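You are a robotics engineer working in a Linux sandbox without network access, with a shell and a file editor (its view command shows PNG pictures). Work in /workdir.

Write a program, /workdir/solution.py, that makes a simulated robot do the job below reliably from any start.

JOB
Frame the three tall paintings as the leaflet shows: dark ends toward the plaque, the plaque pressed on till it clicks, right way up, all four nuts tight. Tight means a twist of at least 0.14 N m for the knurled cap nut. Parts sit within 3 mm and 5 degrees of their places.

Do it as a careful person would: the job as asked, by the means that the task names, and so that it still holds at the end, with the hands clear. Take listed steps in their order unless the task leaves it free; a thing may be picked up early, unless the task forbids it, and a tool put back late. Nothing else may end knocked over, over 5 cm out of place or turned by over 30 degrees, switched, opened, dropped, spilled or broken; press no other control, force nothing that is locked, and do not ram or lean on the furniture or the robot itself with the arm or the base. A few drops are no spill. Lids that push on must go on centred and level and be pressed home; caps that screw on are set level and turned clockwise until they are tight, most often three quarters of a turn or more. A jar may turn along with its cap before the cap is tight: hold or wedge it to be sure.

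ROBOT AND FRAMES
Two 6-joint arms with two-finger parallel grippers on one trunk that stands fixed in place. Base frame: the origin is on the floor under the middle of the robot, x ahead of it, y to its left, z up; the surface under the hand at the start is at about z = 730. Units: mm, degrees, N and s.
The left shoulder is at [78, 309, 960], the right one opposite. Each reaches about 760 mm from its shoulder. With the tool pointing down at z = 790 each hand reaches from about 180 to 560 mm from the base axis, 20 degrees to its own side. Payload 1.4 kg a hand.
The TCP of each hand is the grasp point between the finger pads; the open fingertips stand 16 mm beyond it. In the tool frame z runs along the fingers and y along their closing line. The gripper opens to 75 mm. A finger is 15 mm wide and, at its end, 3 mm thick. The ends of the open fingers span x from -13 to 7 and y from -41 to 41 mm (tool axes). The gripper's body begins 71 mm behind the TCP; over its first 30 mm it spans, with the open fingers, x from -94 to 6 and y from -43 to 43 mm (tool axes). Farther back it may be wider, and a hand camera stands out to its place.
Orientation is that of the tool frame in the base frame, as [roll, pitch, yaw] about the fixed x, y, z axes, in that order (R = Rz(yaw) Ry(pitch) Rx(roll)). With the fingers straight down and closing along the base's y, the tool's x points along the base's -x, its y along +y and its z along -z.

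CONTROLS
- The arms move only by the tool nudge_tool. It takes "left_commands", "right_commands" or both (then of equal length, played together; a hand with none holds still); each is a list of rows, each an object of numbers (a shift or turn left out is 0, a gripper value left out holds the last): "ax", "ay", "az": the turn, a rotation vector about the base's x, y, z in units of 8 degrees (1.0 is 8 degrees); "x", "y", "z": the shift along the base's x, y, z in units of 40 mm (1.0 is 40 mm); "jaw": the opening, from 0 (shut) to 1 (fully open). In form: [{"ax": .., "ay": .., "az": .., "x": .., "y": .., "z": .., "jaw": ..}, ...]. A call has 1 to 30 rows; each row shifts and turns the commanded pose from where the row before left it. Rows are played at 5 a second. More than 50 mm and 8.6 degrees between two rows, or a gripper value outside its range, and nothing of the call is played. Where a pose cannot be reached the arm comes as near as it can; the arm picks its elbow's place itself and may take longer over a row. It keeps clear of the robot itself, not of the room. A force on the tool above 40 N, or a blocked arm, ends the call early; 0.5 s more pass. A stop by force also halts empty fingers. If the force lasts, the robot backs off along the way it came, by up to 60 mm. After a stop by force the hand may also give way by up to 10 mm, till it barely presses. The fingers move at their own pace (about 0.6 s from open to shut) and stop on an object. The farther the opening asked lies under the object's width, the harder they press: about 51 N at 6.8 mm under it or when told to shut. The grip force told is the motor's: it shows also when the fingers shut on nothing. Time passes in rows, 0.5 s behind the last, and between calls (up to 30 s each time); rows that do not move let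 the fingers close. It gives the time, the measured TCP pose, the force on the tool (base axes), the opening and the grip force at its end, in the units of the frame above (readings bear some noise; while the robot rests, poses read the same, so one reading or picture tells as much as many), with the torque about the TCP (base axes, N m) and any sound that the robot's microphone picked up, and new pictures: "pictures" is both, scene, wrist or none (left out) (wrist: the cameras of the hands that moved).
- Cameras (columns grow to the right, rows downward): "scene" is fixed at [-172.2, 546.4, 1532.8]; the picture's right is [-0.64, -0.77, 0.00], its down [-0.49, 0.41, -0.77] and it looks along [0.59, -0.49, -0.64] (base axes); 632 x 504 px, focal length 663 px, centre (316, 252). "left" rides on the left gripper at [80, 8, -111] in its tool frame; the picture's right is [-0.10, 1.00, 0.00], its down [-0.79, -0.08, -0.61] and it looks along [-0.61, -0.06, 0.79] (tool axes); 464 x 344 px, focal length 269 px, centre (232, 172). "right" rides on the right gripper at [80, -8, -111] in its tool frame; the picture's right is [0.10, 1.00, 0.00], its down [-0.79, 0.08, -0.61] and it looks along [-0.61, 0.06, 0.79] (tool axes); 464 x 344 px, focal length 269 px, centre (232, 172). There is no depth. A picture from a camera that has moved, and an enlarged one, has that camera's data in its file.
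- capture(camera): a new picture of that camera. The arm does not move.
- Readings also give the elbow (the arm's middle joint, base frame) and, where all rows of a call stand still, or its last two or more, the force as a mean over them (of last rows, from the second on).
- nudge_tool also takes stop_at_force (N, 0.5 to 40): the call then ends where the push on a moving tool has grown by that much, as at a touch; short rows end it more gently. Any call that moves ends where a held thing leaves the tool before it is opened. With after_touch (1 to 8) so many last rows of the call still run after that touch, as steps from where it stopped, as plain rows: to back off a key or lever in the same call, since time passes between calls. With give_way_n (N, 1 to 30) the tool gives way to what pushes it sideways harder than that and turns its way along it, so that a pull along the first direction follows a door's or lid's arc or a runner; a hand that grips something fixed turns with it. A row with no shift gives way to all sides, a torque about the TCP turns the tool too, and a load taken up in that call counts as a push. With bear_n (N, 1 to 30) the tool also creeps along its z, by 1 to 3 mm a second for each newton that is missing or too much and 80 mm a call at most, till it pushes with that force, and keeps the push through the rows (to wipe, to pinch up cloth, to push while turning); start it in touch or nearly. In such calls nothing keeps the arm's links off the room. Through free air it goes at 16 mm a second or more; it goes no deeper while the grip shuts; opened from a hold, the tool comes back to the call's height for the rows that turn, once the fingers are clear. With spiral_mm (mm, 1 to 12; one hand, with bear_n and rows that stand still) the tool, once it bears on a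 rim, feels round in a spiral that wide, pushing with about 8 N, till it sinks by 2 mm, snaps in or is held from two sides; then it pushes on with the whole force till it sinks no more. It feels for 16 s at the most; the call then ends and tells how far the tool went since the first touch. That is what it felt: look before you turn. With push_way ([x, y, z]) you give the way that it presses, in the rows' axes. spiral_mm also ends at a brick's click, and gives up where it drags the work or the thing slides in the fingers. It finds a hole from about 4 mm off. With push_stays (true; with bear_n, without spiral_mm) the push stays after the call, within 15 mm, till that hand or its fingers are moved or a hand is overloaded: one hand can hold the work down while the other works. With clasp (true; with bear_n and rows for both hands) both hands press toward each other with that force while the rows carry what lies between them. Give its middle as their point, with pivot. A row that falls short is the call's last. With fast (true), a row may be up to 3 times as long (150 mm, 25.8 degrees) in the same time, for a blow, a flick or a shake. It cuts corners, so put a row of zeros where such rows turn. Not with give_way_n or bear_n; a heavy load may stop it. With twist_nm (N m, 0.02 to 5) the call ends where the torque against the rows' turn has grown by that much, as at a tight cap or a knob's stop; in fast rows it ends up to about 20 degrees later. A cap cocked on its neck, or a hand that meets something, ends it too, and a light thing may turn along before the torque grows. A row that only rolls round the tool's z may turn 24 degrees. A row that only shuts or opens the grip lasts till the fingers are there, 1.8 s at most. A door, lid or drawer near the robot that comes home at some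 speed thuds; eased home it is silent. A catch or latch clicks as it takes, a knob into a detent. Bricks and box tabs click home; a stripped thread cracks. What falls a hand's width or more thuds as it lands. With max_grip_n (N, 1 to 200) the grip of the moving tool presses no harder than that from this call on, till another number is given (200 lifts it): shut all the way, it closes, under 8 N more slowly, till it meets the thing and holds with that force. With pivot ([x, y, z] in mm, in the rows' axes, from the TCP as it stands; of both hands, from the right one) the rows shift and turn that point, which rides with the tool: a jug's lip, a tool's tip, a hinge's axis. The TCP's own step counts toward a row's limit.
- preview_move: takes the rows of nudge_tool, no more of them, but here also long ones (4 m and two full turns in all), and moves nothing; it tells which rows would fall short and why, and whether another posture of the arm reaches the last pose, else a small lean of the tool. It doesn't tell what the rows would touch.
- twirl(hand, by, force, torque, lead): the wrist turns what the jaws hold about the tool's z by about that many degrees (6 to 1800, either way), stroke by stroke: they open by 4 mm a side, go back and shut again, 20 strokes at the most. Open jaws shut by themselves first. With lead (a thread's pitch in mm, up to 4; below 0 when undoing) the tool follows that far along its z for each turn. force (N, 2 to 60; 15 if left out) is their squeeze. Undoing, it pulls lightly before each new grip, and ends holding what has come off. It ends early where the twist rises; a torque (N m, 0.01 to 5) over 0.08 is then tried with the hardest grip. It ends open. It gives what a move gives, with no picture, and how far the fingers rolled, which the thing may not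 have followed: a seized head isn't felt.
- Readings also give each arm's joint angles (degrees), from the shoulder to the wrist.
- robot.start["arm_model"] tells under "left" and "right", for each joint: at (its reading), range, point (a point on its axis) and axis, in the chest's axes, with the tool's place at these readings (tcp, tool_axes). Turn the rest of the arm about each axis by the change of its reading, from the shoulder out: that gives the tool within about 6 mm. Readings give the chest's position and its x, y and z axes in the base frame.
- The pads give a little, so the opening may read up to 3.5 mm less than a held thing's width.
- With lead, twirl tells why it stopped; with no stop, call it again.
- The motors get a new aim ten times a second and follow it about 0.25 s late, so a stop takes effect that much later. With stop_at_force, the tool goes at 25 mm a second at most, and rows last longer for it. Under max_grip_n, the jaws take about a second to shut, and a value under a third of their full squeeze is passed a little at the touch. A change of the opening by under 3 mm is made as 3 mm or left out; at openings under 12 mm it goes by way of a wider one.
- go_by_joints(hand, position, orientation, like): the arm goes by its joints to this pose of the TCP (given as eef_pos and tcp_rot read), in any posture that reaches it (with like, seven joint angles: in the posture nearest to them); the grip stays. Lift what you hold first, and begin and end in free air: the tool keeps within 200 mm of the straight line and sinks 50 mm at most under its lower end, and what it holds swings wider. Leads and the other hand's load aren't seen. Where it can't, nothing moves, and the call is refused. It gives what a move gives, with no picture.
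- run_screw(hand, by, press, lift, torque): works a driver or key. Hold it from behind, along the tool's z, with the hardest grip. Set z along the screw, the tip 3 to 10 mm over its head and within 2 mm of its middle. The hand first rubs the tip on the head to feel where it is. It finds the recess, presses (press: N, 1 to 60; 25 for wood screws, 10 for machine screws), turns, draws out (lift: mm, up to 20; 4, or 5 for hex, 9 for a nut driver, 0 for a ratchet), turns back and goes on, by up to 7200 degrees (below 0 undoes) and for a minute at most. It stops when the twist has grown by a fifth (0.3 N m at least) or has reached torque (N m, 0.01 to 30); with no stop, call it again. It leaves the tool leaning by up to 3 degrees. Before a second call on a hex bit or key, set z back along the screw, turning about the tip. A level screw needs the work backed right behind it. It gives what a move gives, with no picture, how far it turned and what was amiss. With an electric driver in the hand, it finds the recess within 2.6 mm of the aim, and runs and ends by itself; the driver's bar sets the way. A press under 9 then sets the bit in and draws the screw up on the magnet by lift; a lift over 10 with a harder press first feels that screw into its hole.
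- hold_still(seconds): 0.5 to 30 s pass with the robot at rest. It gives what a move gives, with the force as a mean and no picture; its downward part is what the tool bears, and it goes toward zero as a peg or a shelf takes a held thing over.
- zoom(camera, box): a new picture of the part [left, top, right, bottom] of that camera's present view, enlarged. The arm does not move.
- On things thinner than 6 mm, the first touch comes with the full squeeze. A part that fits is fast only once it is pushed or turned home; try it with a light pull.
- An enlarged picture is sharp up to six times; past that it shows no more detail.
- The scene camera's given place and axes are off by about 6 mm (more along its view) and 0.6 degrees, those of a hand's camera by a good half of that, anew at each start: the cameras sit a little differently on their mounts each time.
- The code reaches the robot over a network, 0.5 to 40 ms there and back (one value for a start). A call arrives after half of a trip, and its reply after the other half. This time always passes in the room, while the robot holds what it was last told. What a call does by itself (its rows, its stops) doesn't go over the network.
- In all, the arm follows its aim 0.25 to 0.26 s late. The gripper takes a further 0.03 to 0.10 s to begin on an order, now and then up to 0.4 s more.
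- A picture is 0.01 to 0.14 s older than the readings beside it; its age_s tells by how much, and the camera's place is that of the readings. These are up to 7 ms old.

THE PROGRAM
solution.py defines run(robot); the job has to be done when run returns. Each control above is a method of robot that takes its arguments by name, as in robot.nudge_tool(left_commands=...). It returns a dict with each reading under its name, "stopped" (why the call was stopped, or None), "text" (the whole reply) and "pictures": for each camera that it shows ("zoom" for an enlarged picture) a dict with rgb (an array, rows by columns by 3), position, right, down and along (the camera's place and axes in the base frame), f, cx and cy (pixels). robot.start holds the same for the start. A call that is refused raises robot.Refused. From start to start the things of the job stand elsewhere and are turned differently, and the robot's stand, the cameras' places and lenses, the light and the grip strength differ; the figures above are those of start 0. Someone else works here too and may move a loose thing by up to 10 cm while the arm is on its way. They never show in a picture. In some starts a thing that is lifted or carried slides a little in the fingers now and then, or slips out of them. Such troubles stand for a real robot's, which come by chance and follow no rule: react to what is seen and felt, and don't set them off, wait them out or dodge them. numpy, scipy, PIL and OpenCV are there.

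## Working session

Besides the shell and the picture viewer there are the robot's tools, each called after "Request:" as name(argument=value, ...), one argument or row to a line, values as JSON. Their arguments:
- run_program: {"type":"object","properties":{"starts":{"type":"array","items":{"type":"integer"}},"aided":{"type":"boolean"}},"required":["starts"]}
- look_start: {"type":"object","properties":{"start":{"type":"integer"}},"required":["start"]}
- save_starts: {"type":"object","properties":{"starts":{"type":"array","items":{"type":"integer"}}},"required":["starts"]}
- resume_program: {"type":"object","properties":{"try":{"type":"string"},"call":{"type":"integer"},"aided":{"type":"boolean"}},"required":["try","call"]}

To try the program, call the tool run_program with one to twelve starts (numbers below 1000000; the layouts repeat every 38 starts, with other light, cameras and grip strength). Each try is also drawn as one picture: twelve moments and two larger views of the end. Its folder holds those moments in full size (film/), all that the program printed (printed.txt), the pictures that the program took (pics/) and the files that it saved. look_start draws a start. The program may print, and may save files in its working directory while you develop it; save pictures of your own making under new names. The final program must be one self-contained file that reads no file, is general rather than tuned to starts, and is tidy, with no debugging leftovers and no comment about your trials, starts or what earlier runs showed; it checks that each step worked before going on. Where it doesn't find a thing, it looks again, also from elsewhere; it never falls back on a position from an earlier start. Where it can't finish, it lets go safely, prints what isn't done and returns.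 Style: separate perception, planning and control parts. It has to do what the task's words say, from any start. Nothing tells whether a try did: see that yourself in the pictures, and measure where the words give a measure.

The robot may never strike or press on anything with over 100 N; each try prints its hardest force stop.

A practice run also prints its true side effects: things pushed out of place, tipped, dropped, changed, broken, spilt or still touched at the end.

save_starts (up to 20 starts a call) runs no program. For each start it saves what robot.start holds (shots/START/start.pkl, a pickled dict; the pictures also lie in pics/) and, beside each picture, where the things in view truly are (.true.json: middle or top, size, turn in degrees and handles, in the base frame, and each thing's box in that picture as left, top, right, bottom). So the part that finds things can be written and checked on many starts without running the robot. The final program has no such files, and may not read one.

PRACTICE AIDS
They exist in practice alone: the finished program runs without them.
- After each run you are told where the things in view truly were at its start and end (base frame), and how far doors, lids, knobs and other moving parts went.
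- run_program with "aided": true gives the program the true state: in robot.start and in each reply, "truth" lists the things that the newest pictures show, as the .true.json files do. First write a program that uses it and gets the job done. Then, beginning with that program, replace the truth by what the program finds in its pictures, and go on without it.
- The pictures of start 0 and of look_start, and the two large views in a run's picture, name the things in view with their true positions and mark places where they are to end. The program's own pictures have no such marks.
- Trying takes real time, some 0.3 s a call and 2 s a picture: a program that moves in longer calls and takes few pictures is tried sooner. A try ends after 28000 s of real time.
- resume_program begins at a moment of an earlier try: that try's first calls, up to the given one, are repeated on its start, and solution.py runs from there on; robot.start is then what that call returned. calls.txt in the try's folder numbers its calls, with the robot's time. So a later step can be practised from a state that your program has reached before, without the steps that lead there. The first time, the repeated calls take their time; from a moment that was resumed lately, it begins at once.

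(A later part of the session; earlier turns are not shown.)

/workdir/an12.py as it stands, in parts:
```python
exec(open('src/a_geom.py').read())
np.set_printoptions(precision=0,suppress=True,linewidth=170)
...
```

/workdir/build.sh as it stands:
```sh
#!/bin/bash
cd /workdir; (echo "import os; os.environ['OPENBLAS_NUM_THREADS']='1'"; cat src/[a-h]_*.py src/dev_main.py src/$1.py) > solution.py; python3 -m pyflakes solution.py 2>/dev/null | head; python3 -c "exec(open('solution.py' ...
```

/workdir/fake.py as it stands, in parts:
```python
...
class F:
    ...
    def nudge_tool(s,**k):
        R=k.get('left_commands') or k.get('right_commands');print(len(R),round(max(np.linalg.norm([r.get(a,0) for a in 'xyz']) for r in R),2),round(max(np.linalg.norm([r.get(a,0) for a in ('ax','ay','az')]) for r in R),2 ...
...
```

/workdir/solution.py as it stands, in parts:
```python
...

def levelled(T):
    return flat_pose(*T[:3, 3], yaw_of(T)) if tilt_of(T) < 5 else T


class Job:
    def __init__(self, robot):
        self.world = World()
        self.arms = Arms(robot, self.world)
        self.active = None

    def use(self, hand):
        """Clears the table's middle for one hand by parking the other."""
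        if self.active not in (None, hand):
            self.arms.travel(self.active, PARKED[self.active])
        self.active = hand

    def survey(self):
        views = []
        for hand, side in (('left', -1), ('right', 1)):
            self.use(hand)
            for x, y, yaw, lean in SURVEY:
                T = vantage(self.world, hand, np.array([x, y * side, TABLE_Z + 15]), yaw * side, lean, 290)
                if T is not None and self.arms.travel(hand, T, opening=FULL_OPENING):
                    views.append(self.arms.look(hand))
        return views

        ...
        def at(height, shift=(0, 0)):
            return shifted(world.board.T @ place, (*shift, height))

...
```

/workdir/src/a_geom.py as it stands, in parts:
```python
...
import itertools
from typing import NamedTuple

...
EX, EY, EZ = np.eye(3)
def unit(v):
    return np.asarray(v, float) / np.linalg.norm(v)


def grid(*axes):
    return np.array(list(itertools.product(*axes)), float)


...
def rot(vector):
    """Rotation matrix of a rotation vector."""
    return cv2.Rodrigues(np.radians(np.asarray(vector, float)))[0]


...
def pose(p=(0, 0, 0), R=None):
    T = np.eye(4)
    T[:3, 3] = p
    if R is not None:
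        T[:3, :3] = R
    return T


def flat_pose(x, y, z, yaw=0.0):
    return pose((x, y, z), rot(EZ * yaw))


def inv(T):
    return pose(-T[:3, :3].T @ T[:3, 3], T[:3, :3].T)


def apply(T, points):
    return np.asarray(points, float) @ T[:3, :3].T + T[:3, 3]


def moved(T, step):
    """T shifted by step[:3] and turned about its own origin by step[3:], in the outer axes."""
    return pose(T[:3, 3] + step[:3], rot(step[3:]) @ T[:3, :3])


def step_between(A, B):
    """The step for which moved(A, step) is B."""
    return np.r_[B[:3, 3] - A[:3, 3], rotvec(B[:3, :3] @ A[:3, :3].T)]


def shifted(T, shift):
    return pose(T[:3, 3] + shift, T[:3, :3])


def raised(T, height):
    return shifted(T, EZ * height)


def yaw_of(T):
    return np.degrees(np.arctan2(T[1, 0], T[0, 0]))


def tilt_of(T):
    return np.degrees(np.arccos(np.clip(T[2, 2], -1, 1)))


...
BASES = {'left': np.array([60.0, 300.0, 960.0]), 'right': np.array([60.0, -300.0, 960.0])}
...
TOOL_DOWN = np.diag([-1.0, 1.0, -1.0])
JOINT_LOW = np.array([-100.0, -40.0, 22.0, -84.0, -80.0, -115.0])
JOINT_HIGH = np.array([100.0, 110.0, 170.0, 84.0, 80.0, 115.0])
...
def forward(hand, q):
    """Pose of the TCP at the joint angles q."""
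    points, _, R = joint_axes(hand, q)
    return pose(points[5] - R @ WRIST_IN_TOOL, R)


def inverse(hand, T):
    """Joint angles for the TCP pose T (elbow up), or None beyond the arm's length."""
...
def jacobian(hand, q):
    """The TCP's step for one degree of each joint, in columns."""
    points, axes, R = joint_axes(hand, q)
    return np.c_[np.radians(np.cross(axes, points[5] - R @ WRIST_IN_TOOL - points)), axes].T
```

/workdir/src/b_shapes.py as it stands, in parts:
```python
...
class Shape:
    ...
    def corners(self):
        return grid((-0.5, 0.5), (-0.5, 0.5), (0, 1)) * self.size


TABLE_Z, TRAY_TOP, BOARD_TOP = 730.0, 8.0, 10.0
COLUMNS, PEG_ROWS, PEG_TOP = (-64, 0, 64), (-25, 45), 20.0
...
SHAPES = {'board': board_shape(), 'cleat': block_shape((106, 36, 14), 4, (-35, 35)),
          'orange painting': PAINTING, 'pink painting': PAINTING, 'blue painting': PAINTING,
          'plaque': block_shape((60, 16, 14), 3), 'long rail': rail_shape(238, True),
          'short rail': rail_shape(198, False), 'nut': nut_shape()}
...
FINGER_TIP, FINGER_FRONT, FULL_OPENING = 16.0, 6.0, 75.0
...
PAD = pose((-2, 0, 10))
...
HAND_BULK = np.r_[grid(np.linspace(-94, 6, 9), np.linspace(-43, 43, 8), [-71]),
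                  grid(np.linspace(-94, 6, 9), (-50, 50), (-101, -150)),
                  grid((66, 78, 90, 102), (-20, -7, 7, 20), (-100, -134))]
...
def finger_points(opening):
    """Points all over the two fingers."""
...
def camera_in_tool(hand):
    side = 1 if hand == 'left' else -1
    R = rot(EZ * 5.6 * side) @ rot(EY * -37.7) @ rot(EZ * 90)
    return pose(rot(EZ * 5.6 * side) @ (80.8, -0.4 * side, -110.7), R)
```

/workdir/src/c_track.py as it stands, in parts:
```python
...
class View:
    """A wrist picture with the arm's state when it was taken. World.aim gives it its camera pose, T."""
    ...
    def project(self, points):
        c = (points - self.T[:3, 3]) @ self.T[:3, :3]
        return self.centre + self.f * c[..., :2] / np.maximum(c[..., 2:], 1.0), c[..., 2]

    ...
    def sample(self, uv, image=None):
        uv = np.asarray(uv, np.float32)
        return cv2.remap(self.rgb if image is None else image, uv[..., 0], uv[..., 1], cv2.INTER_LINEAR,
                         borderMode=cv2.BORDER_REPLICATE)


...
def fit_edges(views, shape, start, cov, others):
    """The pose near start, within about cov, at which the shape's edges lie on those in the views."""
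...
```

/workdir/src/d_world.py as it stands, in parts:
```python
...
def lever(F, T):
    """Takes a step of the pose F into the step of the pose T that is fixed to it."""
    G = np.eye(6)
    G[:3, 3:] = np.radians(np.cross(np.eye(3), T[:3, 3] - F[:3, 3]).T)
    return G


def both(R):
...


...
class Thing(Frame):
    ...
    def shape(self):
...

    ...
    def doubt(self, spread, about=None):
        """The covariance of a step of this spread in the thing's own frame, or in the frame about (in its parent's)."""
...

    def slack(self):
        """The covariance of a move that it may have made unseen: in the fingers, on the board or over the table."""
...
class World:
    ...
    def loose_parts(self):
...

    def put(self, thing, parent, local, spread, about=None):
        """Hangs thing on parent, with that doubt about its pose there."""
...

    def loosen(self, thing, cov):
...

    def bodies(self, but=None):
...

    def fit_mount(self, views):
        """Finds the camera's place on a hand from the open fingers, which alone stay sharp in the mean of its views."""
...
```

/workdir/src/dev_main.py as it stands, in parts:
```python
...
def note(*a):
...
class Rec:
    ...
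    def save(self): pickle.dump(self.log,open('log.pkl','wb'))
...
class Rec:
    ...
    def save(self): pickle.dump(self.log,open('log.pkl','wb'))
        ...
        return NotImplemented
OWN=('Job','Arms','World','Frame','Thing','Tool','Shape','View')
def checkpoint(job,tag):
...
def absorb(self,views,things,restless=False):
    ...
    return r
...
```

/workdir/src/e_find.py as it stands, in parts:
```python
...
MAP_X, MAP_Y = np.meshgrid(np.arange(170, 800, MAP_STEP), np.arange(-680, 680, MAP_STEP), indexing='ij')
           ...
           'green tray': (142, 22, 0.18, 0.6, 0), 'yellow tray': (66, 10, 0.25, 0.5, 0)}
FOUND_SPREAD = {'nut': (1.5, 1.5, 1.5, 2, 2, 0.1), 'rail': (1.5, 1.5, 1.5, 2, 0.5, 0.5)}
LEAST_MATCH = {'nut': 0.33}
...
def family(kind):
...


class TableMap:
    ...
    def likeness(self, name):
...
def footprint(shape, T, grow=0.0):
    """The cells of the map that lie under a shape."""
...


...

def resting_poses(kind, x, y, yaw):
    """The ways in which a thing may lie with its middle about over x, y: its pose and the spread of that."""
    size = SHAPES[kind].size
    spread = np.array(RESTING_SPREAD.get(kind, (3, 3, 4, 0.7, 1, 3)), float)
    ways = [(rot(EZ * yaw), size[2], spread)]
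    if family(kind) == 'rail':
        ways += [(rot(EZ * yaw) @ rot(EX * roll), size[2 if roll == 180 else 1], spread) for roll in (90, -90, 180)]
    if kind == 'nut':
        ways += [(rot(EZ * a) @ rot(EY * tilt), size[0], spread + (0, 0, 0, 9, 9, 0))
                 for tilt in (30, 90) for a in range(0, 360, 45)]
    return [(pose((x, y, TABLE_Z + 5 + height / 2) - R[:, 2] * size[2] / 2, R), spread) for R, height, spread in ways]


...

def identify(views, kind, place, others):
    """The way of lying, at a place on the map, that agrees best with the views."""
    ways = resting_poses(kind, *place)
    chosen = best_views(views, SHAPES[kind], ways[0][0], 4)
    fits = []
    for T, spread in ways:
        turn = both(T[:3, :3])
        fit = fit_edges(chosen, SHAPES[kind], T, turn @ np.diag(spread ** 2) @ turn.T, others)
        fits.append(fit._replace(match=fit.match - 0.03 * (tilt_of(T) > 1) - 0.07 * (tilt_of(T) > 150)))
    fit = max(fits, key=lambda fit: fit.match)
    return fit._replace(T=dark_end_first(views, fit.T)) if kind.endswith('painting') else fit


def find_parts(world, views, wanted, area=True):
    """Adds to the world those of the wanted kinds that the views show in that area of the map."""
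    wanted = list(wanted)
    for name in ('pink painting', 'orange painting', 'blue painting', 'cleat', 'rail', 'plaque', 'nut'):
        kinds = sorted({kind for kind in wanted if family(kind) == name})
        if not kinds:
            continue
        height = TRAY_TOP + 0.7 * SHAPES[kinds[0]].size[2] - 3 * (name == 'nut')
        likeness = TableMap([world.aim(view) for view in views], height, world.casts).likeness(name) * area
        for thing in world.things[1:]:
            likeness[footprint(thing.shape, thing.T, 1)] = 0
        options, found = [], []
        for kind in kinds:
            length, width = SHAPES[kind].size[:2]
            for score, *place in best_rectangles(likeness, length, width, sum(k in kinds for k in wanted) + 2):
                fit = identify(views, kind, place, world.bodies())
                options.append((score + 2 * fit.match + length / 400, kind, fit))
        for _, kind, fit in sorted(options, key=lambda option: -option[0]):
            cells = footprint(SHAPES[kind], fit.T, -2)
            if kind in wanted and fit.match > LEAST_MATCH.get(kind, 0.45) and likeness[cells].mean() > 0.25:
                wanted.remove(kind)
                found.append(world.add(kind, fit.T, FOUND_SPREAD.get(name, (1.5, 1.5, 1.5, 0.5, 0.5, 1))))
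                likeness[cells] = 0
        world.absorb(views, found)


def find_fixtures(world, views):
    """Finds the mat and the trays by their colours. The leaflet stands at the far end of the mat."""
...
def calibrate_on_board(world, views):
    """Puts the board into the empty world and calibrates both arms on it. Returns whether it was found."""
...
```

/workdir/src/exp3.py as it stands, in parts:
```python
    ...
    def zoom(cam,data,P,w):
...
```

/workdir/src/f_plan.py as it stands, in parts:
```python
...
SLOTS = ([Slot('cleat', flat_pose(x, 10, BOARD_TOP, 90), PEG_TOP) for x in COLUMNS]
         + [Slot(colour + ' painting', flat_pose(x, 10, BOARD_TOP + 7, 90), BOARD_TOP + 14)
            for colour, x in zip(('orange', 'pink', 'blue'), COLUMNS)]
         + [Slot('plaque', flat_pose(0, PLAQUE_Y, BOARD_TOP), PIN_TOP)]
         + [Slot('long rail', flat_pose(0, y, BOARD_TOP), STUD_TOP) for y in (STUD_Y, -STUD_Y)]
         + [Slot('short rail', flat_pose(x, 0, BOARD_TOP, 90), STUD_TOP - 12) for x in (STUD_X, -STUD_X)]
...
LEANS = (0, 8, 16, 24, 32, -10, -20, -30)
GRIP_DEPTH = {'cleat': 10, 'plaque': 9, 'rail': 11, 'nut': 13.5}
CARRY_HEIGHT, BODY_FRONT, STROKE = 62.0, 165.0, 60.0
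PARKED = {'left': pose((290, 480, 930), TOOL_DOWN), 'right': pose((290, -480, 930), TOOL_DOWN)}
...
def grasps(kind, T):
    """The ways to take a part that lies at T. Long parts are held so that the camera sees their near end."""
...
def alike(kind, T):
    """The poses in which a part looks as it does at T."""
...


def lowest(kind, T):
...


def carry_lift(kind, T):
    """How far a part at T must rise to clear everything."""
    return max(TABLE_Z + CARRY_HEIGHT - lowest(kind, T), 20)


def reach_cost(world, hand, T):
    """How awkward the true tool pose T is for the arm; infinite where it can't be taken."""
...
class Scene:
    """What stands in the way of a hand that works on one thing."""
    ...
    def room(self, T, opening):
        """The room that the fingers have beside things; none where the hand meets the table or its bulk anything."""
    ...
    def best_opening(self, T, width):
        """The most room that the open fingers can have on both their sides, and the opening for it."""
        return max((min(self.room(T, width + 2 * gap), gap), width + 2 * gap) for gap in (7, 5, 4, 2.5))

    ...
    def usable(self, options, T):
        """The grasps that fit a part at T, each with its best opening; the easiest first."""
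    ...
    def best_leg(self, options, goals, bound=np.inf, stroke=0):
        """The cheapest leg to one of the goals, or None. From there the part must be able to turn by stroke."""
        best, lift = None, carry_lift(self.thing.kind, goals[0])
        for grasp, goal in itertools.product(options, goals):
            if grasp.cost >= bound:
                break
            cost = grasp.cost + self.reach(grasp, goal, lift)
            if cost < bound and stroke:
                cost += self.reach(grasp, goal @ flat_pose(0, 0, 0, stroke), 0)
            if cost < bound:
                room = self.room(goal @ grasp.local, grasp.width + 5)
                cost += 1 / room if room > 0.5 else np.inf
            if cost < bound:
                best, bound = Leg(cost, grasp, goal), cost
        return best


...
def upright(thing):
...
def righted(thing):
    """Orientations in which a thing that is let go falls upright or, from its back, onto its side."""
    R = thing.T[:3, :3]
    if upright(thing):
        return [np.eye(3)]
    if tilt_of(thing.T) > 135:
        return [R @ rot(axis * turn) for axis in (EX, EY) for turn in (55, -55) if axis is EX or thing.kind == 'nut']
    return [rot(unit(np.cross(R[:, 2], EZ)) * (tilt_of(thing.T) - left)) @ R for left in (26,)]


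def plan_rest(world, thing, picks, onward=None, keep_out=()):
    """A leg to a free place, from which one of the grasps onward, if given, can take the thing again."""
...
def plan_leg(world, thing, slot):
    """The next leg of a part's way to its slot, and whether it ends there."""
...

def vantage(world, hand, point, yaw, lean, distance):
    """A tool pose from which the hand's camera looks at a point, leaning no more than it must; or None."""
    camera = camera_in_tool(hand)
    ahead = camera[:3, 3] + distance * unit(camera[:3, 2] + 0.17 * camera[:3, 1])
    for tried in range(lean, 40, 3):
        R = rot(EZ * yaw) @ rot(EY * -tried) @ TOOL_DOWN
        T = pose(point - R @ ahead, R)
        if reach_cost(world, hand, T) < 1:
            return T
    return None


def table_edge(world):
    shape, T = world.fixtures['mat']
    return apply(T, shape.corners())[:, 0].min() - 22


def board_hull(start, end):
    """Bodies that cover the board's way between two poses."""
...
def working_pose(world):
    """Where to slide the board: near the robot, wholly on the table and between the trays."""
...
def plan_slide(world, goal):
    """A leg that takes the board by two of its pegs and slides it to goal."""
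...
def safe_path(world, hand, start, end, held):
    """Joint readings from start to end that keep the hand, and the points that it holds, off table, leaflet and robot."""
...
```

```bash
cd /workdir; cat > src/g_control.py <<'E'


# ======================================================================
# Control: moving soft, sticky joints to where the cameras say the hand must be
# ======================================================================

# Per joint, in degrees: how far the command must lead to move it, when held or as a one-row kick; upward and downward.
LEADS = np.array([[(0.25, 1.15, 0.55, 0.7, 0.6, 0.52), (0.25, 1.4, 0.9, 0.74, 0.6, 0.52)],
                  [(0.25, 2.0, 0.9, 0.98, 0.95, 0.76), (0.25, 2.5, 1.8, 1.1, 0.95, 0.83)]])
KICK_YIELD = np.array([1, 0.6, 0.42, 0.4, 0.34, 0.36])
SCATTER = np.array([0.1, 0.25, 0.35, 0.13, 0.09, 0.08])
STIFFNESS = np.radians([80, 80, 80, 40, 10, 10])
SHAKE = np.c_[np.zeros((6, 3)), np.array([(1, 1, 0), (-1, 0, 1), (0, -1, -1), (-1, 1, 0), (1, 0, -1), (0, -1, 1)]) * (1.7, 1.6, 1.2)]
ROW_KEYS, ROW_UNITS = ('x', 'y', 'z', 'ax', 'ay', 'az'), np.array([40, 40, 40, 8, 8, 8])


class Setback(Exception):
    """A step didn't work; the part in question has to be looked at afresh."""


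def lead(move):
    return np.where(move > 0, LEADS[0, 0], -LEADS[0, 1]) * (np.abs(move) > 0.2)


def gauge(T, at, tolerances, slant=(0, 0)):
    """Measures a step of the tool pose T in tolerances of the pose at; steps along the slant count as upright ones."""
    shear = np.eye(6)
    shear[:2, 2] = -np.asarray(slant)
    return np.diag(1 / np.asarray(tolerances, float)) @ both(at[:3, :3].T) @ shear @ lever(T, at)


def pad_gauge(T, tolerances):
    """A gauge at the fingertips of the tool pose T, with tolerances along the pads, across them and in height."""
    across = unit(T[:3, 1] * (1, 1, 0))
    return gauge(T, pose(apply(T, PAD[:3, 3]), np.c_[np.cross(across, EZ), across, EZ]), (*tolerances, 3, 3, 2))


class Arms:
    """Both arms, of which one works while the other is parked."""

    def __init__(self, robot, world):
        self.robot, self.world = robot, world
        self.leads = {hand: LEADS.copy() for hand in BASES}
        self.hand, self.command, self.opening, self.snaps = None, None, None, 0
        self.reply = robot.start

    @property
    def tool(self):
        return self.world.tools[self.hand]

    def read(self, reply):
        self.reply, self.opening = reply, reply[self.hand + '_opening']
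        self.snaps += any(line.startswith('heard') and ('snap' in line or 'click' in line)
                          for line in reply['text'].splitlines())
        R = Rotation.from_euler('xyz', reply[self.hand + '_tcp_rot'], degrees=True).as_matrix()
        joints = inverse(self.hand, pose(reply[self.hand + '_eef_pos'], R))
        self.tool.joints = self.tool.joints if joints is None else joints
        self.tool.lag = self.command - self.tool.joints

    def park_both(self):
        for self.hand in BASES:
            self.sync(inverse(self.hand, PARKED[self.hand]))

    def use(self, hand):
        if hand != self.hand:
            self.travel(PARKED[self.hand])
            self.hand = hand
            self.sync(self.tool.joints)

    def sync(self, joints):
        """Goes to these joint readings by an absolute command, so that the command is known again."""
        T = forward(self.hand, joints)
        angles = Rotation.from_matrix(T[:3, :3]).as_euler('xyz', degrees=True)
        try:
            self.read(self.robot.go_by_joints(hand=self.hand, position=T[:3, 3].tolist(), orientation=angles.tolist()))
            self.command = joints
        except self.robot.Refused as refusal:
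            note('REFUSED', refusal)
        self.read(self.robot.hold_still(seconds=0.5))

    def play(self, path, opening=None):
        """Commands the joint angles in path, one set a row. Returns whether the arm could follow."""
        rows, last = [], forward(self.hand, self.command)
        path = np.clip(path, JOINT_LOW - 1, JOINT_HIGH + 1)
        for q in path:
            step = step_between(last, forward(self.hand, q))
            parts = int(max(np.linalg.norm(step[:3]) / 48, np.linalg.norm(step[3:]) / 8.3)) + 1
            rows += [dict(zip(ROW_KEYS, (step / parts / ROW_UNITS).tolist())) for _ in range(parts)]
            last = forward(self.hand, q)
        if opening is not None:
            rows[0]['jaw'] = float(np.clip(opening / FULL_OPENING, 0, 1))
        self.command = path[-1]
        for first in range(0, len(rows), 30):
            self.read(self.robot.nudge_tool(**{self.hand + '_commands': rows[first:first + 30]}))
            stopped = self.reply['stopped']
            if stopped or 'short by' in self.reply['text']:
                self.command = self.tool.joints
                self.sync(self.command)
                if stopped:
                    raise Setback(f'the arm was stopped ({stopped})')
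                return False
        return True

    def view(self, picture):
        mount = self.world.cameras[self.hand].local
        return self.world.aim(View(self.hand, picture, self.tool.joints, self.tool.lag, self.opening, mount))

    def look(self):
        return self.view(self.robot.capture(camera=self.hand)['pictures'][self.hand])

    def close_up(self, view, point, times):
        """An enlarged picture of what lies about a point of the present view."""
        half = view.size / 2 / times
        middle = np.clip(view.project(point)[0], half, view.size - half)
        box = np.r_[middle - half, middle + half].astype(int).tolist()
        return self.view(self.robot.zoom(camera=self.hand, box=box)['pictures']['zoom'])

    def reading_for(self, T):
        joints = self.tool.reading_for(T, np.zeros(6))
        if joints is None:
            raise Setback('a place is out of reach')
        return joints

    def travel(self, T, held=None, opening=None):
        """A long move, above everything, to the true tool pose T."""
        start, end = self.tool.joints, self.reading_for(T)
        points = apply(held.local, held.shape.corners()) if held else np.zeros((0, 3))
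        path = safe_path(self.world, self.hand, start, end, points)
        self.play([q + lead(end - start) for q in [start] + path], opening)
        if np.abs(self.tool.joints - end).max() > 15:
            raise Setback('the arm got stuck on its way')
        self.sync(np.clip(end + lead(end - start), JOINT_LOW, JOINT_HIGH))

    def glide(self, T, pace=10.0):
        """A straight move to the true tool pose T, good to a few millimetres."""
        end = self.reading_for(T)
        start, ahead = forward(self.hand, self.tool.joints), lead(end - self.tool.joints)
        step = step_between(start, forward(self.hand, end))
        count = int(max(np.linalg.norm(step[:3]) / pace, np.linalg.norm(step[3:]) / 5)) + 1
        path = [inverse(self.hand, moved(start, step * k / count)) for k in range(count)] + [end] * 2
        self.play([q + ahead for q in path if q is not None] + [end])

    def miss(self, T, measure):
        return np.linalg.norm(measure @ step_between(self.tool.T, T))

    def steer(self, T, measure):
        """One small move towards T with those joints that are worth their scatter. Learns the leads that they need."""
        q, before, leads = self.tool.joints, self.tool.angles, self.leads[self.hand]
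        J, miss, options = measure @ jacobian(self.hand, q), measure @ step_between(self.tool.T, T), []
        for used in grid(*[(0, 1)] * 6)[1:]:
            move = np.linalg.solve((J * used).T @ (J * used) + 0.02 * np.eye(6), (J * used).T @ miss)
            options.append((np.sum((J @ move - miss) ** 2) + 0.7 * np.sum((J * used * SCATTER) ** 2), move))
        move = min(options, key=lambda option: option[0])[1]
        if np.abs(move).max() > 15:
            raise Setback('the hand is far from where it should be')
        kicked = (np.abs(move) < 0.6) & (np.arange(6) > 0)
        way = kicked.astype(int), (move < 0).astype(int), np.arange(6)
        ahead, count = np.sign(move) * leads[way], int(np.abs(move).max() / 1.5) + 1
        path = [q + (ahead + move * min(k / count, 1)) * ~kicked for k in range(count + 3)]
        path[count // 2 + 1] = np.where(kicked, q + ahead + move / KICK_YIELD, path[count // 2 + 1])
        if self.play(path + [q + move + ahead * np.eye(6)[0]]):
            short = np.clip((move - self.tool.angles + before) * np.sign(move), -0.5, 0.5)
            learnt = leads[way] + 0.4 * short / np.where(kicked, KICK_YIELD, 1)
            leads[way] = np.clip(learnt, 0.5 * LEADS[way], 1.6 * LEADS[way])
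            note('   steer', move.round(2), (move - self.tool.angles + before).round(2))

    def servo(self, T, measure, tries=5):
        """Steers until the readings put the tool within the tolerances of T."""
        for _ in range(tries):
            if self.miss(T, measure) < 1:
                break
            self.steer(T, measure)

    def sweep(self, at):
        """The shift of the pose at, which rides with the tool, for one degree of each joint."""
        return (lever(self.tool.T, at) @ jacobian(self.hand, self.tool.joints))[:3]

    def slant(self, at):
        """The sideways shift of the pose at for each millimetre that the shoulder alone lifts it."""
        way = self.sweep(at)[:, 1]
        return way[:2] / way[2]

    def press(self, drop, force, at, shake=False):
        """Lowers the tool from the shoulder by drop, then bears down with force at the pose at."""
        sink = -self.sweep(at)[2]
        down = self.tool.joints + np.eye(6)[1] * (self.leads[self.hand][0, 0, 1] + drop / sink[1])
        strain, count = np.degrees(sink) * force / 1000 / STIFFNESS, int(force / 3) + 1
        path = [down] * 2 + [down + strain * (k + 1) / count for k in range(count)]
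        self.play(path + list(path[-1] + SHAKE) * shake + [path[-1]] * 2)

    def grip(self, opening):
        """Takes the strain out of the arm, then sets the fingers."""
        self.play([self.tool.joints])
        self.play([self.command] * 2, opening)

    def withdraw(self, lift):
        """Lifts the hand straight up, with care over the first stretch."""
        T = self.tool.T
        for height in (7, 15):
            self.steer(raised(T, height), pad_gauge(T, (1.5, 0.7, 3)))
        self.glide(raised(T, lift))
E
cat > src/h_job.py <<'E'


# ======================================================================
# Looking about: where to point the cameras, and what to conclude
# ======================================================================

# Points on the right half of the table that the survey looks at, with the hand's yaw and lean; the left half mirrors them.
SURVEY = [(330, -430, -20, -15), (520, -430, -10, 0), (520, -220, 5, 0), (330, -220, 10, -15), (350, -20, 30, -10),
          (500, 0, 30, 0), (440, 0, 85, -20), (450, -130, 85, -20), (460, -260, 85, -20), (460, -380, 80, -20),
          (440, -490, 70, -20)]


class Lookout:
    def __init__(self, world, arms):
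        self.world, self.arms = world, arms

    def survey(self, shift=0):
        views = []
        for hand in sorted(BASES, key=lambda hand: hand != self.arms.hand):
            side = 1 if hand == 'right' else -1
            self.arms.use(hand)
            for x, y, yaw, lean in SURVEY:
                T = vantage(self.world, hand, np.array([x + shift, y * side, TABLE_Z + 15]), yaw * side, lean, 290)
                if T is not None:
                    self.arms.travel(T, opening=FULL_OPENING)
                    views.append(self.arms.look())
        return views

    def take_stock(self):
        """Finds the board, the parts and what stands around them. Returns whether there is a board to work on."""
        world, views = self.world, []
        for shift in (0, 50, -40):
            views += self.survey(shift)
            for hand in BASES:
                world.fit_mount([view for view in views if view.hand == hand])
            if world.things or calibrate_on_board(world, views):
                for _ in range(2):
                    lacking = Counter(slot.kind for slot in SLOTS) - Counter(thing.kind for thing in world.things)
                    find_parts(world, views, lacking.elements())
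                if find_fixtures(world, views):
                    return True
        return False

    def look_at(self, point, distance, turn=0):
        """A view of a point, with the working hand if that is near enough, else with the other; or None."""
        def remoteness(hand):
            return np.linalg.norm(point[:2] - BASES[hand][:2]) - 150 * (hand == self.arms.hand)

        for hand in sorted(BASES, key=remoteness):
            x, y, _ = point - BASES[hand]
            T = vantage(self.world, hand, point, np.degrees(np.arctan2(y, x)) + turn, 0, distance)
            if T is not None:
                self.arms.use(hand)
                self.arms.travel(T, opening=FULL_OPENING)
                return self.arms.look()
        return None

    def watch(self, *things, view=None):
        """Observes these things, the board and what is near the hand in one picture. Returns their matches."""
        world, view = self.world, view or self.arms.look()
        shown = [thing for thing in world.things if thing in things or thing is world.board
                 or np.linalg.norm(thing.middle - self.arms.tool.T[:3, 3]) < 150]
        for thing in shown:
            world.loosen(thing, thing.slack() * 0.04 ** 2)
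        matches = dict(zip(shown, world.absorb([view], shown, restless=True)))
        return [matches[thing] for thing in things]

    def examine(self, thing):
        """Looks from close by how a loose part lies. Returns whether it is there."""
        world, views, matches = self.world, [], []
        for turn in (0, 60, -60):
            view = self.look_at(thing.middle, 170 + thing.shape.size[0] / 3, turn)
            if view is None:
                continue
            matches += self.watch(thing, view=view)
            views.append(self.arms.close_up(view, thing.middle, 2.5) if thing.shape.size[0] < 70 else view)
            if len(views) > (thing.kind == 'nut'):
                break
        views = [world.aim(view) for view in views]
        known = fit_edges(views, thing.shape, thing.T, thing.doubt((0.5,) * 6), world.bodies(thing))
        ground = lowest(thing.kind, thing.T) - TABLE_Z
        fit = identify(views, thing.kind, (*thing.middle[:2], yaw_of(thing.T)), world.bodies(thing), ground)
        note('examine', thing.kind, thing.middle, tilt_of(thing.T), *matches, known.match, fit.match, tilt_of(fit.T), fit.T[:3, 3])
        if fit.match > known.match + 0.04:
            world.put(thing, None, fit.T, FOUND_SPREAD.get(family(thing.kind), USUAL_SPREAD))
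            world.absorb(views, [thing])
        if max(known.match, fit.match) < LEAST_MATCH.get(thing.kind, 0.45):
            return False
        if thing.kind == 'plaque' and upright(thing):
            reads = reading_way(views[0], thing.T)
            note('reads', reads)
            if abs(reads) < 0.3:
                raise Setback("the plaque's title can't be read")
            world.put(thing, None, thing.T @ flat_pose(0, 0, 0, 180 * (reads < 0)), (1, 1, 1, 0.5, 0.5, 1))
        return True

    def search(self, kind, near=None):
        """Looks for a loose part around a point, then everywhere. Returns whether it was found."""
        world, count = self.world, len(self.world.things)
        for wide in (False, True) if near is not None else (True,):
            if wide:
                views, area = self.survey(np.random.uniform(-40, 50)), True
            else:
                spots = [(0, 0, 0), (-70, 0, 0), (0, 90, 50), (70, 0, 0), (0, -90, -50)]
                views = [self.look_at(np.array([near[0] + x, near[1] + y, TABLE_Z + 15]), 270, turn) for x, y, turn in spots]
                views, area = [view for view in views if view], np.hypot(MAP_X - near[0], MAP_Y - near[1]) < 190
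            for ground in (TRAY_TOP / 2, PAINTING_TOP):
                find_parts(world, views, [kind], area, ground)
                if len(world.things) > count:
                    note('found', kind, world.things[-1].middle, tilt_of(world.things[-1].T), wide, ground)
                    return True
        return False

    def seated(self, thing, place):
        """Looks whether a part sits in its place on the board."""
        world, matches = self.world, []
        world.put(thing, world.board, place, (0.8, 0.8, 0.7, 0.5, 0.4, 0.5))
        matches += self.watch(thing)
        for turn in (50, -50):
            view = self.look_at(thing.middle, 190 + thing.shape.size[0] / 3, turn)
            matches += self.watch(thing, view=view) if view else []
            off = np.linalg.norm(apply(thing.local, thing.shape.corners()) - apply(place, thing.shape.corners()), axis=1).max()
            note('seated?', *matches, off, offset(world, thing, place))
            if (matches[-1] or 0) > LEAST_MATCH.get(thing.kind, 0.45) + 0.1 and off < 3.5:
                return True
        return False


# ======================================================================
# Handling: taking, setting down and fitting the parts
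# ======================================================================


class Fitter:
    def __init__(self, world, arms, lookout):
        self.world, self.arms, self.lookout = world, arms, lookout
        self.held, self.grasp, self.origin = None, None, None

    def follow(self, thing, planned):
        """Looks at a thing that the hand is about to take; it must still be where the plan had it."""
        match, = self.lookout.watch(thing)
        note('follow', match, step_between(planned, thing.T))
        if (match or 0) < LEAST_MATCH.get(thing.kind, 0.45) or np.linalg.norm(thing.T[:3, 3] - planned[:3, 3]) > 8:
            raise Setback(f'the {thing.kind} is no longer where it was')

    def close_on(self, thing, grasp, lift):
        arms, planned = self.arms, thing.T

        def above(height):
            return raised(levelled(thing.T) @ grasp.local, height)

        arms.use(grasp.hand)
        arms.travel(above(lift), opening=grasp.opening)
        self.follow(thing, planned)
        arms.glide(above(21))
        gap, along = (grasp.opening - grasp.width) / 2, 1.5 if thing.kind == 'nut' else 3
        for height, tolerances in ((16, (4, gap / 3, 3)), (0, (along, max(gap / 2, 1.5), 1.5))):
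            self.follow(thing, planned)
            arms.servo(above(height), pad_gauge(above(height), tolerances))
        self.follow(thing, planned)
        if arms.miss(above(0), pad_gauge(above(0), (along + 3, gap + 1, 4))) > 1:
            raise Setback(f"the fingers didn't get around the {thing.kind}")
        arms.grip(0)
        note('grip', arms.opening - grasp.width)
        if not -4.5 < arms.opening - grasp.width < 2.5:
            arms.grip(grasp.opening)
            raise Setback(f'the fingers missed the {thing.kind}')

    def pick(self, thing, grasp):
        arms, lift, nominal = self.arms, carry_lift(thing.kind, thing.T), inv(grasp.local)
        self.close_on(thing, grasp, lift)
        self.held, self.grasp, self.origin = thing, grasp, thing.T
        step = step_between(nominal, inv(arms.tool.T) @ thing.T) * (1, 0, 1, 0, 1, 0)
        self.world.put(thing, arms.tool, moved(nominal, step), (0.7, 0.25, 0.7, 0.5, 1.0, 0.4), PAD)
        arms.withdraw(lift)
        self.check_hold('lifted')

    def check_hold(self, tag):
        """Looks at the held part, which may have slid in the fingers or out of them."""
        thing = self.held
        if self.arms.opening < self.grasp.width - 6:
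            raise Setback(f'the {thing.kind} slipped out of the fingers')
        match, board = self.lookout.watch(thing, self.world.board)
        if (match or 0) < LEAST_MATCH.get(thing.kind, 0.45):
            self.world.loosen(thing, thing.slack() * 6)
            match, board = self.lookout.watch(thing, self.world.board)
        note(tag, match, board, offset(self.world, thing, self.place) if tag != 'lifted' and tag != 'rest' else '',
             step_between(inv(self.grasp.local) @ inv(PAD @ inv(PAD)), thing.local)[[0, 2, 4, 5]])
        if (match or 0) < LEAST_MATCH.get(thing.kind, 0.45):
            raise Setback(f"the {thing.kind} doesn't sit well in the fingers")
        return board

    def carry(self, goal):
        self.arms.travel(raised(goal, carry_lift(self.held.kind, goal)) @ inv(self.held.local), self.held)

    def release(self):
        """Opens the fingers as far as there is room and takes the hand away, sideways first if one finger lies low."""
        arms, thing, T = self.arms, self.held, self.arms.tool.T
        arms.grip(Scene(self.world, thing).best_opening(T, self.grasp.width)[1])
        self.world.put(thing, None, fallen(thing.kind, thing.T), FOUND_SPREAD.get(family(thing.kind), USUAL_SPREAD))
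        self.held = None
        if abs(T[2, 1]) > 0.4:
            arms.glide(shifted(T, -35 * unit(T[:3, 2] * (1, 1, 0))), pace=3)
        arms.withdraw(carry_lift(thing.kind, thing.T))

    def set_down(self, goal):
        arms, thing = self.arms, self.held
        self.carry(goal)
        self.lookout.watch(thing)
        arms.glide(raised(goal, 9) @ inv(thing.local))
        T = raised(goal, 3) @ inv(thing.local)
        arms.servo(T, pad_gauge(T, (4, 4, 2)), 2)
        arms.press(lowest(thing.kind, thing.T) - lowest(thing.kind, goal) + 1.5, 0, thing.T)
        note('set down', step_between(goal, thing.T))
        self.release()

    def let_go(self):
        """After a setback: lifts the hand, and puts what it still holds in a free place or back where it came from."""
        arms, thing = self.arms, self.held
        if thing and arms.opening < 5:
            T, self.held = thing.T, None
            self.world.put(thing, None, flat_pose(*T[:2, 3], TABLE_Z + TRAY_TOP / 2, yaw_of(T)), USUAL_SPREAD)
        height = apply(arms.tool.T, finger_points(FULL_OPENING))[:, 2].min() - TABLE_Z - 15 * bool(self.held)
        if height < CARRY_HEIGHT - 5:
            arms.withdraw(max(CARRY_HEIGHT - height, 20))
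        if self.held:
            grasp = self.grasp._replace(local=inv(thing.local))
            leg = plan_rest(self.world, thing, [grasp])
            self.set_down(leg.goal if leg else self.origin)

    def slide_board(self, leg):
        arms, board = self.arms, self.world.board
        self.close_on(board, leg.grasp, 50)
        held = inv(arms.tool.T) @ board.T
        try:
            for _ in range(2):
                arms.glide(leg.goal @ inv(held), pace=8)
        finally:
            arms.grip(FULL_OPENING)
            T = arms.tool.T @ held
            self.world.put(board, None, flat_pose(*T[:2, 3], TABLE_Z, yaw_of(T)), (3, 3, 0.15, 0.05, 0.05, 3))
        arms.withdraw(55)

    def engage(self, slot, place, aim):
        """Holds the part just over what it goes onto, off by aim, and lowers it. Returns whether it went on."""
        world, arms, thing = self.world, self.arms, self.held
        entry, half = slot.entry - place[2, 3], thing.shape.size[0] / 2 - 9
        tolerances = (0.6, 0.6, 2.2, 1.5, min(1.5, 70 / (half + 1)), min(5, 32 / (half + 1)))
        slant = arms.slant(world.board.T @ raised(place, entry))
        for looks in range(4):
            goal = shifted(world.board.T @ place @ aim, (*4 * slant, entry + 4))
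            T = goal @ inv(thing.local)
            measure = gauge(T, goal, tolerances, slant)
            if looks and arms.miss(T, measure) < 1.3:
                break
            arms.servo(T, measure, 4)
            self.check_hold('align')
        for shake in (False, True):
            arms.press(1 if shake else offset(world, thing, place)[2] - entry + 2.5, 2 + shake, thing.T, shake)
            self.feel_pivot('land')
            if top_end(world, thing, place) < entry - 2.5:
                return True
        return False

    def feel_pivot(self, tag):
        """Looks at the held part after a push, which may have tipped it in the fingers."""
        self.world.loosen(self.held, self.held.doubt((0.2, 0, 0.2, 0, 1, 0), PAD))
        self.check_hold(tag)

    def lower(self, place):
        """Follows pegs or studs down. Returns whether both ends of the part came along."""
        world, arms, thing = self.world, self.arms, self.held
        while (height := offset(world, thing, place)[2]) > 3.5:
            arms.glide(raised(world.board.T @ place, max(height - 13, 0)) @ inv(thing.local), pace=5)
            if offset(world, thing, place)[2] > max(height - 9, 2.5):
                arms.press(2, 3, thing.T, shake=True)
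            self.feel_pivot('sink')
            if top_end(world, thing, place) > max(height - 2.5, 4):
                return False
        return True

    def press_home(self):
        """Presses the plaque ever harder until it clicks. Returns whether it did."""
        for force in (10, 15, 19, 23, 27, 32):
            if self.arms.snaps:
                break
            self.arms.press(0.5, force, self.held.T)
        return self.arms.snaps > 0

    def fit(self, slot, goal):
        """Puts the held part into its slot and lets go. Returns its place on the board."""
        world, arms, thing = self.world, self.arms, self.held
        place = self.place = min(alike(slot.kind, slot.local), key=lambda T: np.linalg.norm(step_between(world.board.T @ T, goal)[3:]))
        self.carry(world.board.T @ place)
        if (self.check_hold('over') or 0) < 0.45:
            raise Setback('the board is no longer where it was')
        arms.snaps = 0
        for x, y, swing in AIMS:
            goal = world.board.T @ place
            if not Scene(world, thing).best_leg([self.grasp._replace(cost=0, local=inv(thing.local))], [goal]):
                raise Setback(f'the {thing.kind} has slid too far in the fingers')
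            if abs(top_end(world, thing, place) - slot.entry + place[2, 3] - 3) > 9:
                arms.glide(raised(goal, slot.entry - place[2, 3] + 11) @ inv(thing.local))
                self.check_hold('near')
            aim = flat_pose(x, y, 0, np.degrees(swing / max(thing.shape.size[0] / 2, 30)))
            if slot.kind == 'nut':
                return self.nut_trial(slot, place, aim)
            if self.engage(slot, place, aim) and self.lower(place) and (slot.kind != 'plaque' or self.press_home()):
                if slot.kind != 'plaque':
                    arms.press(1, 2, thing.T)
                self.release()
                return place
            note('RETRY')
        raise Setback(f"the {thing.kind} won't go on")


# ======================================================================
# The job
# ======================================================================

# Where a part is aimed at each attempt, in mm: along it, across it, and the swing of its ends.
AIMS = [(0, 0, 0), (0, 0, 0), (0.5, 0.4, 0.5), (-0.5, -0.4, -0.5), (0.5, -0.4, 0.5), (-0.5, 0.4, -0.5), (0, 0.8, 0), (0, -0.8, 0)]


class Job:
    def __init__(self, robot):
        self.world = World()
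        self.arms = Arms(robot, self.world)
        self.lookout = Lookout(self.world, self.arms)
        self.fitter = Fitter(self.world, self.arms, self.lookout)

    def persist(self, step, *arguments, tries=8):
        """Repeats a step, which returns whether it is through, and recovers from setbacks. Returns whether it got through."""
        for _ in range(tries):
            try:
                self.fitter.let_go()
                if step(*arguments):
                    return True
            except Setback as setback:
                note('SETBACK', setback)
                print('Trying again:', setback)
        return False

    def confirmed(self, thing):
        """Whether a loose part lies where it is known to be; if not, it is searched for."""
        if self.lookout.examine(thing):
            return True
        self.world.things.remove(thing)
        self.lookout.search(thing.kind, thing.middle)
        return False

    def bring_board_near(self):
        """One step towards a board within easy reach: a part out of its way, or the slide itself."""
        world = self.world
        goal = working_pose(world)
        step = step_between(world.board.T, goal)
        note('board', world.board.T[:3, 3], yaw_of(world.board.T), step)
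        if np.linalg.norm(step[:2]) < 18:
            return True
        way = board_hull(world.board.T, goal)
        for thing in world.loose_parts():
            if Scene.gap([(shape, inv(T)) for shape, T in way], apply(thing.T, thing.shape.points) * (1, 1, 0) + EZ * (TABLE_Z + 5)) < 5:
                if self.confirmed(thing):
                    leg = plan_rest(world, thing, Scene(world, thing).usable(grasps(thing.kind, thing.T), thing.T), keep_out=way)
                    if leg is None:
                        raise Setback(f"the {thing.kind} can't be taken out of the board's way")
                    self.fitter.pick(thing, leg.grasp)
                    self.fitter.set_down(leg.goal)
                    self.confirmed(thing)
                return False
        leg = plan_slide(world, goal)
        if leg is None:
            raise Setback("the board's pegs are out of reach")
        self.fitter.slide_board(leg)
        note('slid', *self.lookout.watch(world.board))
        return False

    def fill(self, slot):
        """One leg of a part's way into the slot. Returns whether it sits there now."""
        world, goal = self.world, self.world.board.T @ slot.local
        parts = [thing for thing in world.loose_parts() if thing.kind == slot.kind]
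        if not parts:
            self.lookout.search(slot.kind)
            return False
        for thing in sorted(parts, key=lambda thing: np.linalg.norm(thing.middle - goal[:3, 3])):
            if not self.confirmed(thing):
                return False
            leg, final = plan_leg(world, thing, slot)
            if leg:
                break
        else:
            raise Setback(f'no {slot.kind} can be taken')
        note('=====', slot.kind, leg.grasp.hand, final, leg.cost, leg.grasp.opening, round(np.degrees(np.arcsin(leg.grasp.local[2, 0]))))
        self.fitter.pick(thing, leg.grasp)
        if not final:
            self.fitter.set_down(leg.goal)
            return False
        place = self.fitter.fit(slot, leg.goal)
        if self.lookout.seated(thing, place):
            if slot.kind.endswith('painting'):
                world.things.remove(min((t for t in world.things if t.kind == 'cleat'), key=lambda t: np.linalg.norm(t.middle - thing.middle)))
            return True
        world.put(thing, None, thing.T, USUAL_SPREAD)
        raise Setback(f"the {slot.kind} doesn't sit right")
E
python3 - <<'E'
s=open('src/a_geom.py').read()
s=s.replace("from typing import NamedTuple","from collections import Counter\nfrom typing import NamedTuple")
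open('src/a_geom.py','w').write(s)
s=open('src/b_shapes.py').read()
s=s.replace("TABLE_Z, TRAY_TOP, BOARD_TOP = 730.0, 8.0, 10.0","TABLE_Z, TRAY_TOP, BOARD_TOP, PAINTING_TOP = 730.0, 8.0, 10.0, 33.0")
open('src/b_shapes.py','w').write(s)
s=open('src/e_find.py').read()
s=s.replace("FOUND_SPREAD = {","USUAL_SPREAD = (1.5, 1.5, 1.5, 0.5, 0.5, 1)\nFOUND_SPREAD = {")
s=s.replace("FOUND_SPREAD.get(name, (1.5, 1.5, 1.5, 0.5, 0.5, 1))","FOUND_SPREAD.get(name, USUAL_SPREAD)")
s=s.replace("def resting_poses(kind, x, y, yaw):","def resting_poses(kind, x, y, yaw, ground):").replace("TABLE_Z + 5 + height / 2","TABLE_Z + ground + height / 2")
s=s.replace("def identify(views, kind, place, others):","def identify(views, kind, place, others, ground):").replace("resting_poses(kind, *place)","resting_poses(kind, *place, ground)")
s=s.replace("def find_parts(world, views, wanted, area=True):","def find_parts(world, views, wanted, area=True, ground=TRAY_TOP / 2):")
s=s.replace('''that the views show in that area of the map."""''','''that lie in that area of the map, on something about so high."""''')
s=s.replace("height = TRAY_TOP + 0.7","height = ground + 4 + 0.7").replace("identify(views, kind, place, world.bodies())","identify(views, kind, place, world.bodies(), ground + 1)")
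s=s.replace("""            likeness[footprint(thing.shape, thing.T, 1)] = 0
""","""            if thing.parent is None or ground < PAINTING_TOP or family(thing.kind) == name:
                likeness[footprint(thing.shape, thing.T, 1)] = 0
""")
s=s.replace("def identify(views",'''def reading_way(view, T):
    """Positive where the plaque's title reads along its x, negative where against it: the gap between its words tells."""
    xs, ys = np.arange(-28, 28, 0.25), np.arange(-1.5, 1.6, 0.5)
    uv = view.project(apply(T, grid(xs, ys, [14])))[0].reshape(len(xs), len(ys), 2)
    light = np.log(view.sample(uv).max(2) + 8)
    ink = (cv2.morphologyEx(light, cv2.MORPH_CLOSE, np.ones((21, 1), np.uint8)) - light).mean(1)
    first, last = xs[ink >= 0.4 * np.percentile(ink, 95)][[0, -1]]
    if last - first < 44:
        return 0.0
    before, after = (ink[np.abs((xs - first) / (last - first) - share) < 0.035].mean() for share in (0.33, 0.67))
    return (before - after) / (before + after + 0.02)


def identify(views''')
open('src/e_find.py','w').write(s)

s=open('src/f_plan.py').read()
s=s.replace("def carry_lift(kind, T):",'''def levelled(T):
    return flat_pose(*T[:3, 3], yaw_of(T)) if tilt_of(T) < 3 else T


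def fallen(kind, T):
    """Where a part comes to stand that is let go at T, on one edge of its underside."""
    if not 10 < tilt_of(T) < 60:
        return T
    points = apply(T, SHAPES[kind].points)
    edge = points[points[:, 2] < points[:, 2].min() + 1].mean(0)
    return pose(edge, rot(unit(np.cross(T[:3, 2], EZ)) * tilt_of(T))) @ pose(-edge) @ T


def offset(world, thing, place):
    """A part's step from its place on the board, in the place's axes."""
    return step_between(np.eye(4), inv(world.board.T @ place) @ thing.T)


def top_end(world, thing, place):
    """How high the higher end of a part is over its place."""
    step = offset(world, thing, place)
    return step[2] + (thing.shape.size[0] / 2 - 9) * abs(np.radians(step[4]))


def carry_lift(kind, T):''')
s=s.replace("room = self.room(goal @ grasp.local, grasp.width + 5)\n                cost += 1 / room if room > 0.5 else np.inf","room = self.room(goal @ grasp.local, grasp.width + 1)\n                cost += 2 / (room + 1) if room > 0.3 else np.inf")
s=s.replace("for gap in (7, 5, 4, 2.5))","for gap in (7, 5, 4, 2.5, 1.5))")
s=s.replace("'plaque': 9,","'plaque': 8,")
s=s.replace("for left in (26,)]","for left in (26, 38)]")
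a=s.index("def vantage(");b=s.index("def table_edge")
s=s[:a]+'''def vantage(world, hand, point, yaw, lean, distance):
    """A free tool pose, with about that yaw and lean, from which the hand's camera looks at a point; or None."""
    camera, scene = camera_in_tool(hand), Scene(world, None)
    options = grid((0, 25, -25, 50, -50, 75, -75), range(-27, 40, 3), (0, 30, 60))
    for turn, tried, farther in sorted(options, key=lambda o: abs(o[0]) / 2 + abs(o[1] - lean) + o[2] / 4):
        R = rot(EZ * (yaw + turn)) @ rot(EY * -tried) @ TOOL_DOWN
        T = pose(point - R @ (camera[:3, 3] + (distance + farther) * unit(camera[:3, 2] + 0.17 * camera[:3, 1])), R)
        if (reach_cost(world, hand, T) < 1 and apply(T, finger_points(FULL_OPENING))[:, 2].min() > TABLE_Z + CARRY_HEIGHT
                and Scene.gap(scene.ground, apply(T, HAND_BULK)) > 20):
            return T
    return None


'''+s[b:]
open('src/f_plan.py','w').write(s)
s=open('src/dev_main.py').read()
s=s.replace("OWN=('Job','Arms',","OWN=('Job','Lookout','Fitter','Arms',")
open('src/dev_main.py','w').write(s)
E
cat > src/exp13.py <<'E'
def nut_trial(self, slot, place, aim):
    arms,world,thing=self.arms,self.world,self.held
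    for k in range(3):
        if self.engage(slot, place, aim): break
    checkpoint(JOB,'nut landed')
    raise KeyboardInterrupt
Fitter.nut_trial=nut_trial
def run(robot):
    global REC,JOB
    REC=Rec(robot)
    try:
        JOB=job=Job(REC); job.arms.park_both(); note('stock',job.lookout.take_stock(),len(job.world.things)); checkpoint(job,'stock')
        job.persist(job.bring_board_near); checkpoint(job,'slid')
        for slot in SLOTS:
            if not job.persist(job.fill,slot,tries=5): note('GAVE UP'); break
            checkpoint(job,slot.kind); REC.save()
    except BaseException: note(traceback.format_exc())
    REC.save()
E
./build.sh exp13; python3 an21.py 0 14 34 19; python3 an26.py 0 14 34 19
```

```text
0 16 t 2 17 BAD nut [284. 129. 739.] [ 1. -1.  0.] 0 35 90; std [0.5 0.3 0.8] [[312, 392], [248, 288], [266, 271]]
14 16 t 3 18 MISSING nut [553. 155. 746.] 0; BAD short rail [371. 154. 739.] [ 2. 15. -5.] 0 91 90; std [0.9 3.7 1.5] [[318, 392], [250, 291], [261, 271]]
34 16 t 3 18 std [0.5 0.3 1. ] [[318, 375], [251, 291], [261, 270]]
19 16 t 3 18 std [0.4 0.3 0.5] [[313, 386], [250, 290], [263, 271]]
0 board [ 431. -135.] -97 -> [ 385. -152.] -97 ('r', 0, 0.0) | cl:r0(0.7) cl:r0(0.7) cl:r0(0.7) or:r0(0.6) pi:r-8(0.6) bl:r-8(0.6) pl:r20(5.8) lo:l-32(4.2) lo:l0(0.5) sh:r-16(1.6) sh:l0(0.6) nu:FAIL [508.  34. 743.] nu:FAIL [400.  67. 744.] nu:FAIL [455.  63. 744.] nu:l-24(2.7)>r0(0.9) t 41
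14 board [551. -37.] -87 -> [435. -33.] -87 ('r', -16, 0.4) | cl:r-16(1.0) cl:r-8(0.7) cl:r0(0.7) or:r-16(1.1) pi:r-16(1.0) bl:r-16(1.4) pl:r0(1.8) lo:l-16(1.5) lo:l0(0.5) sh:l-32(2.7) sh:FAIL [370. 171. 734.] nu:FAIL [749. 489. 750.] nu:FAIL [443. 163. 743.] nu:FAIL [575. 256. 744.] nu:FAIL [495. 181. 744.] t 28
34 board [572. -71.] -86 -> [437. -70.] -86 ('r', -16, 0.4) | cl:r-8(0.7) cl:r-8(0.7) cl:r0(0.7) or:r-16(1.2) pi:r-24(1.6) bl:r-16(1.1) pl:r0(2.4) lo:l-24(1.9) lo:l0(1.2)>l0(0.5) sh:FAIL [527. 224. 747.] sh:l0(0.6) nu:FAIL [612. 120. 743.] nu:FAIL [505.  94. 743.] nu:FAIL [397. 107. 743.] nu:FAIL [543.  86. 742.] t 33
19 board [ 378. -126.] 26 -> [ 385. -125.] 26 ('r', 0, 0.0) | cl:r0(0.7) cl:r0(0.8) cl:r0(0.7) or:r0(0.6) pi:r0(0.6) bl:r0(0.6) pl:r-8(1.5) lo:l0(0.7) lo:FAIL [368. 306. 747.] sh:l-16(1.0) sh:l-8(0.6) nu:r-8(0.9) nu:FAIL [410.  72. 744.] nu:FAIL [454.  68. 744.] nu:FAIL [227. 123. 740.] t 23
```

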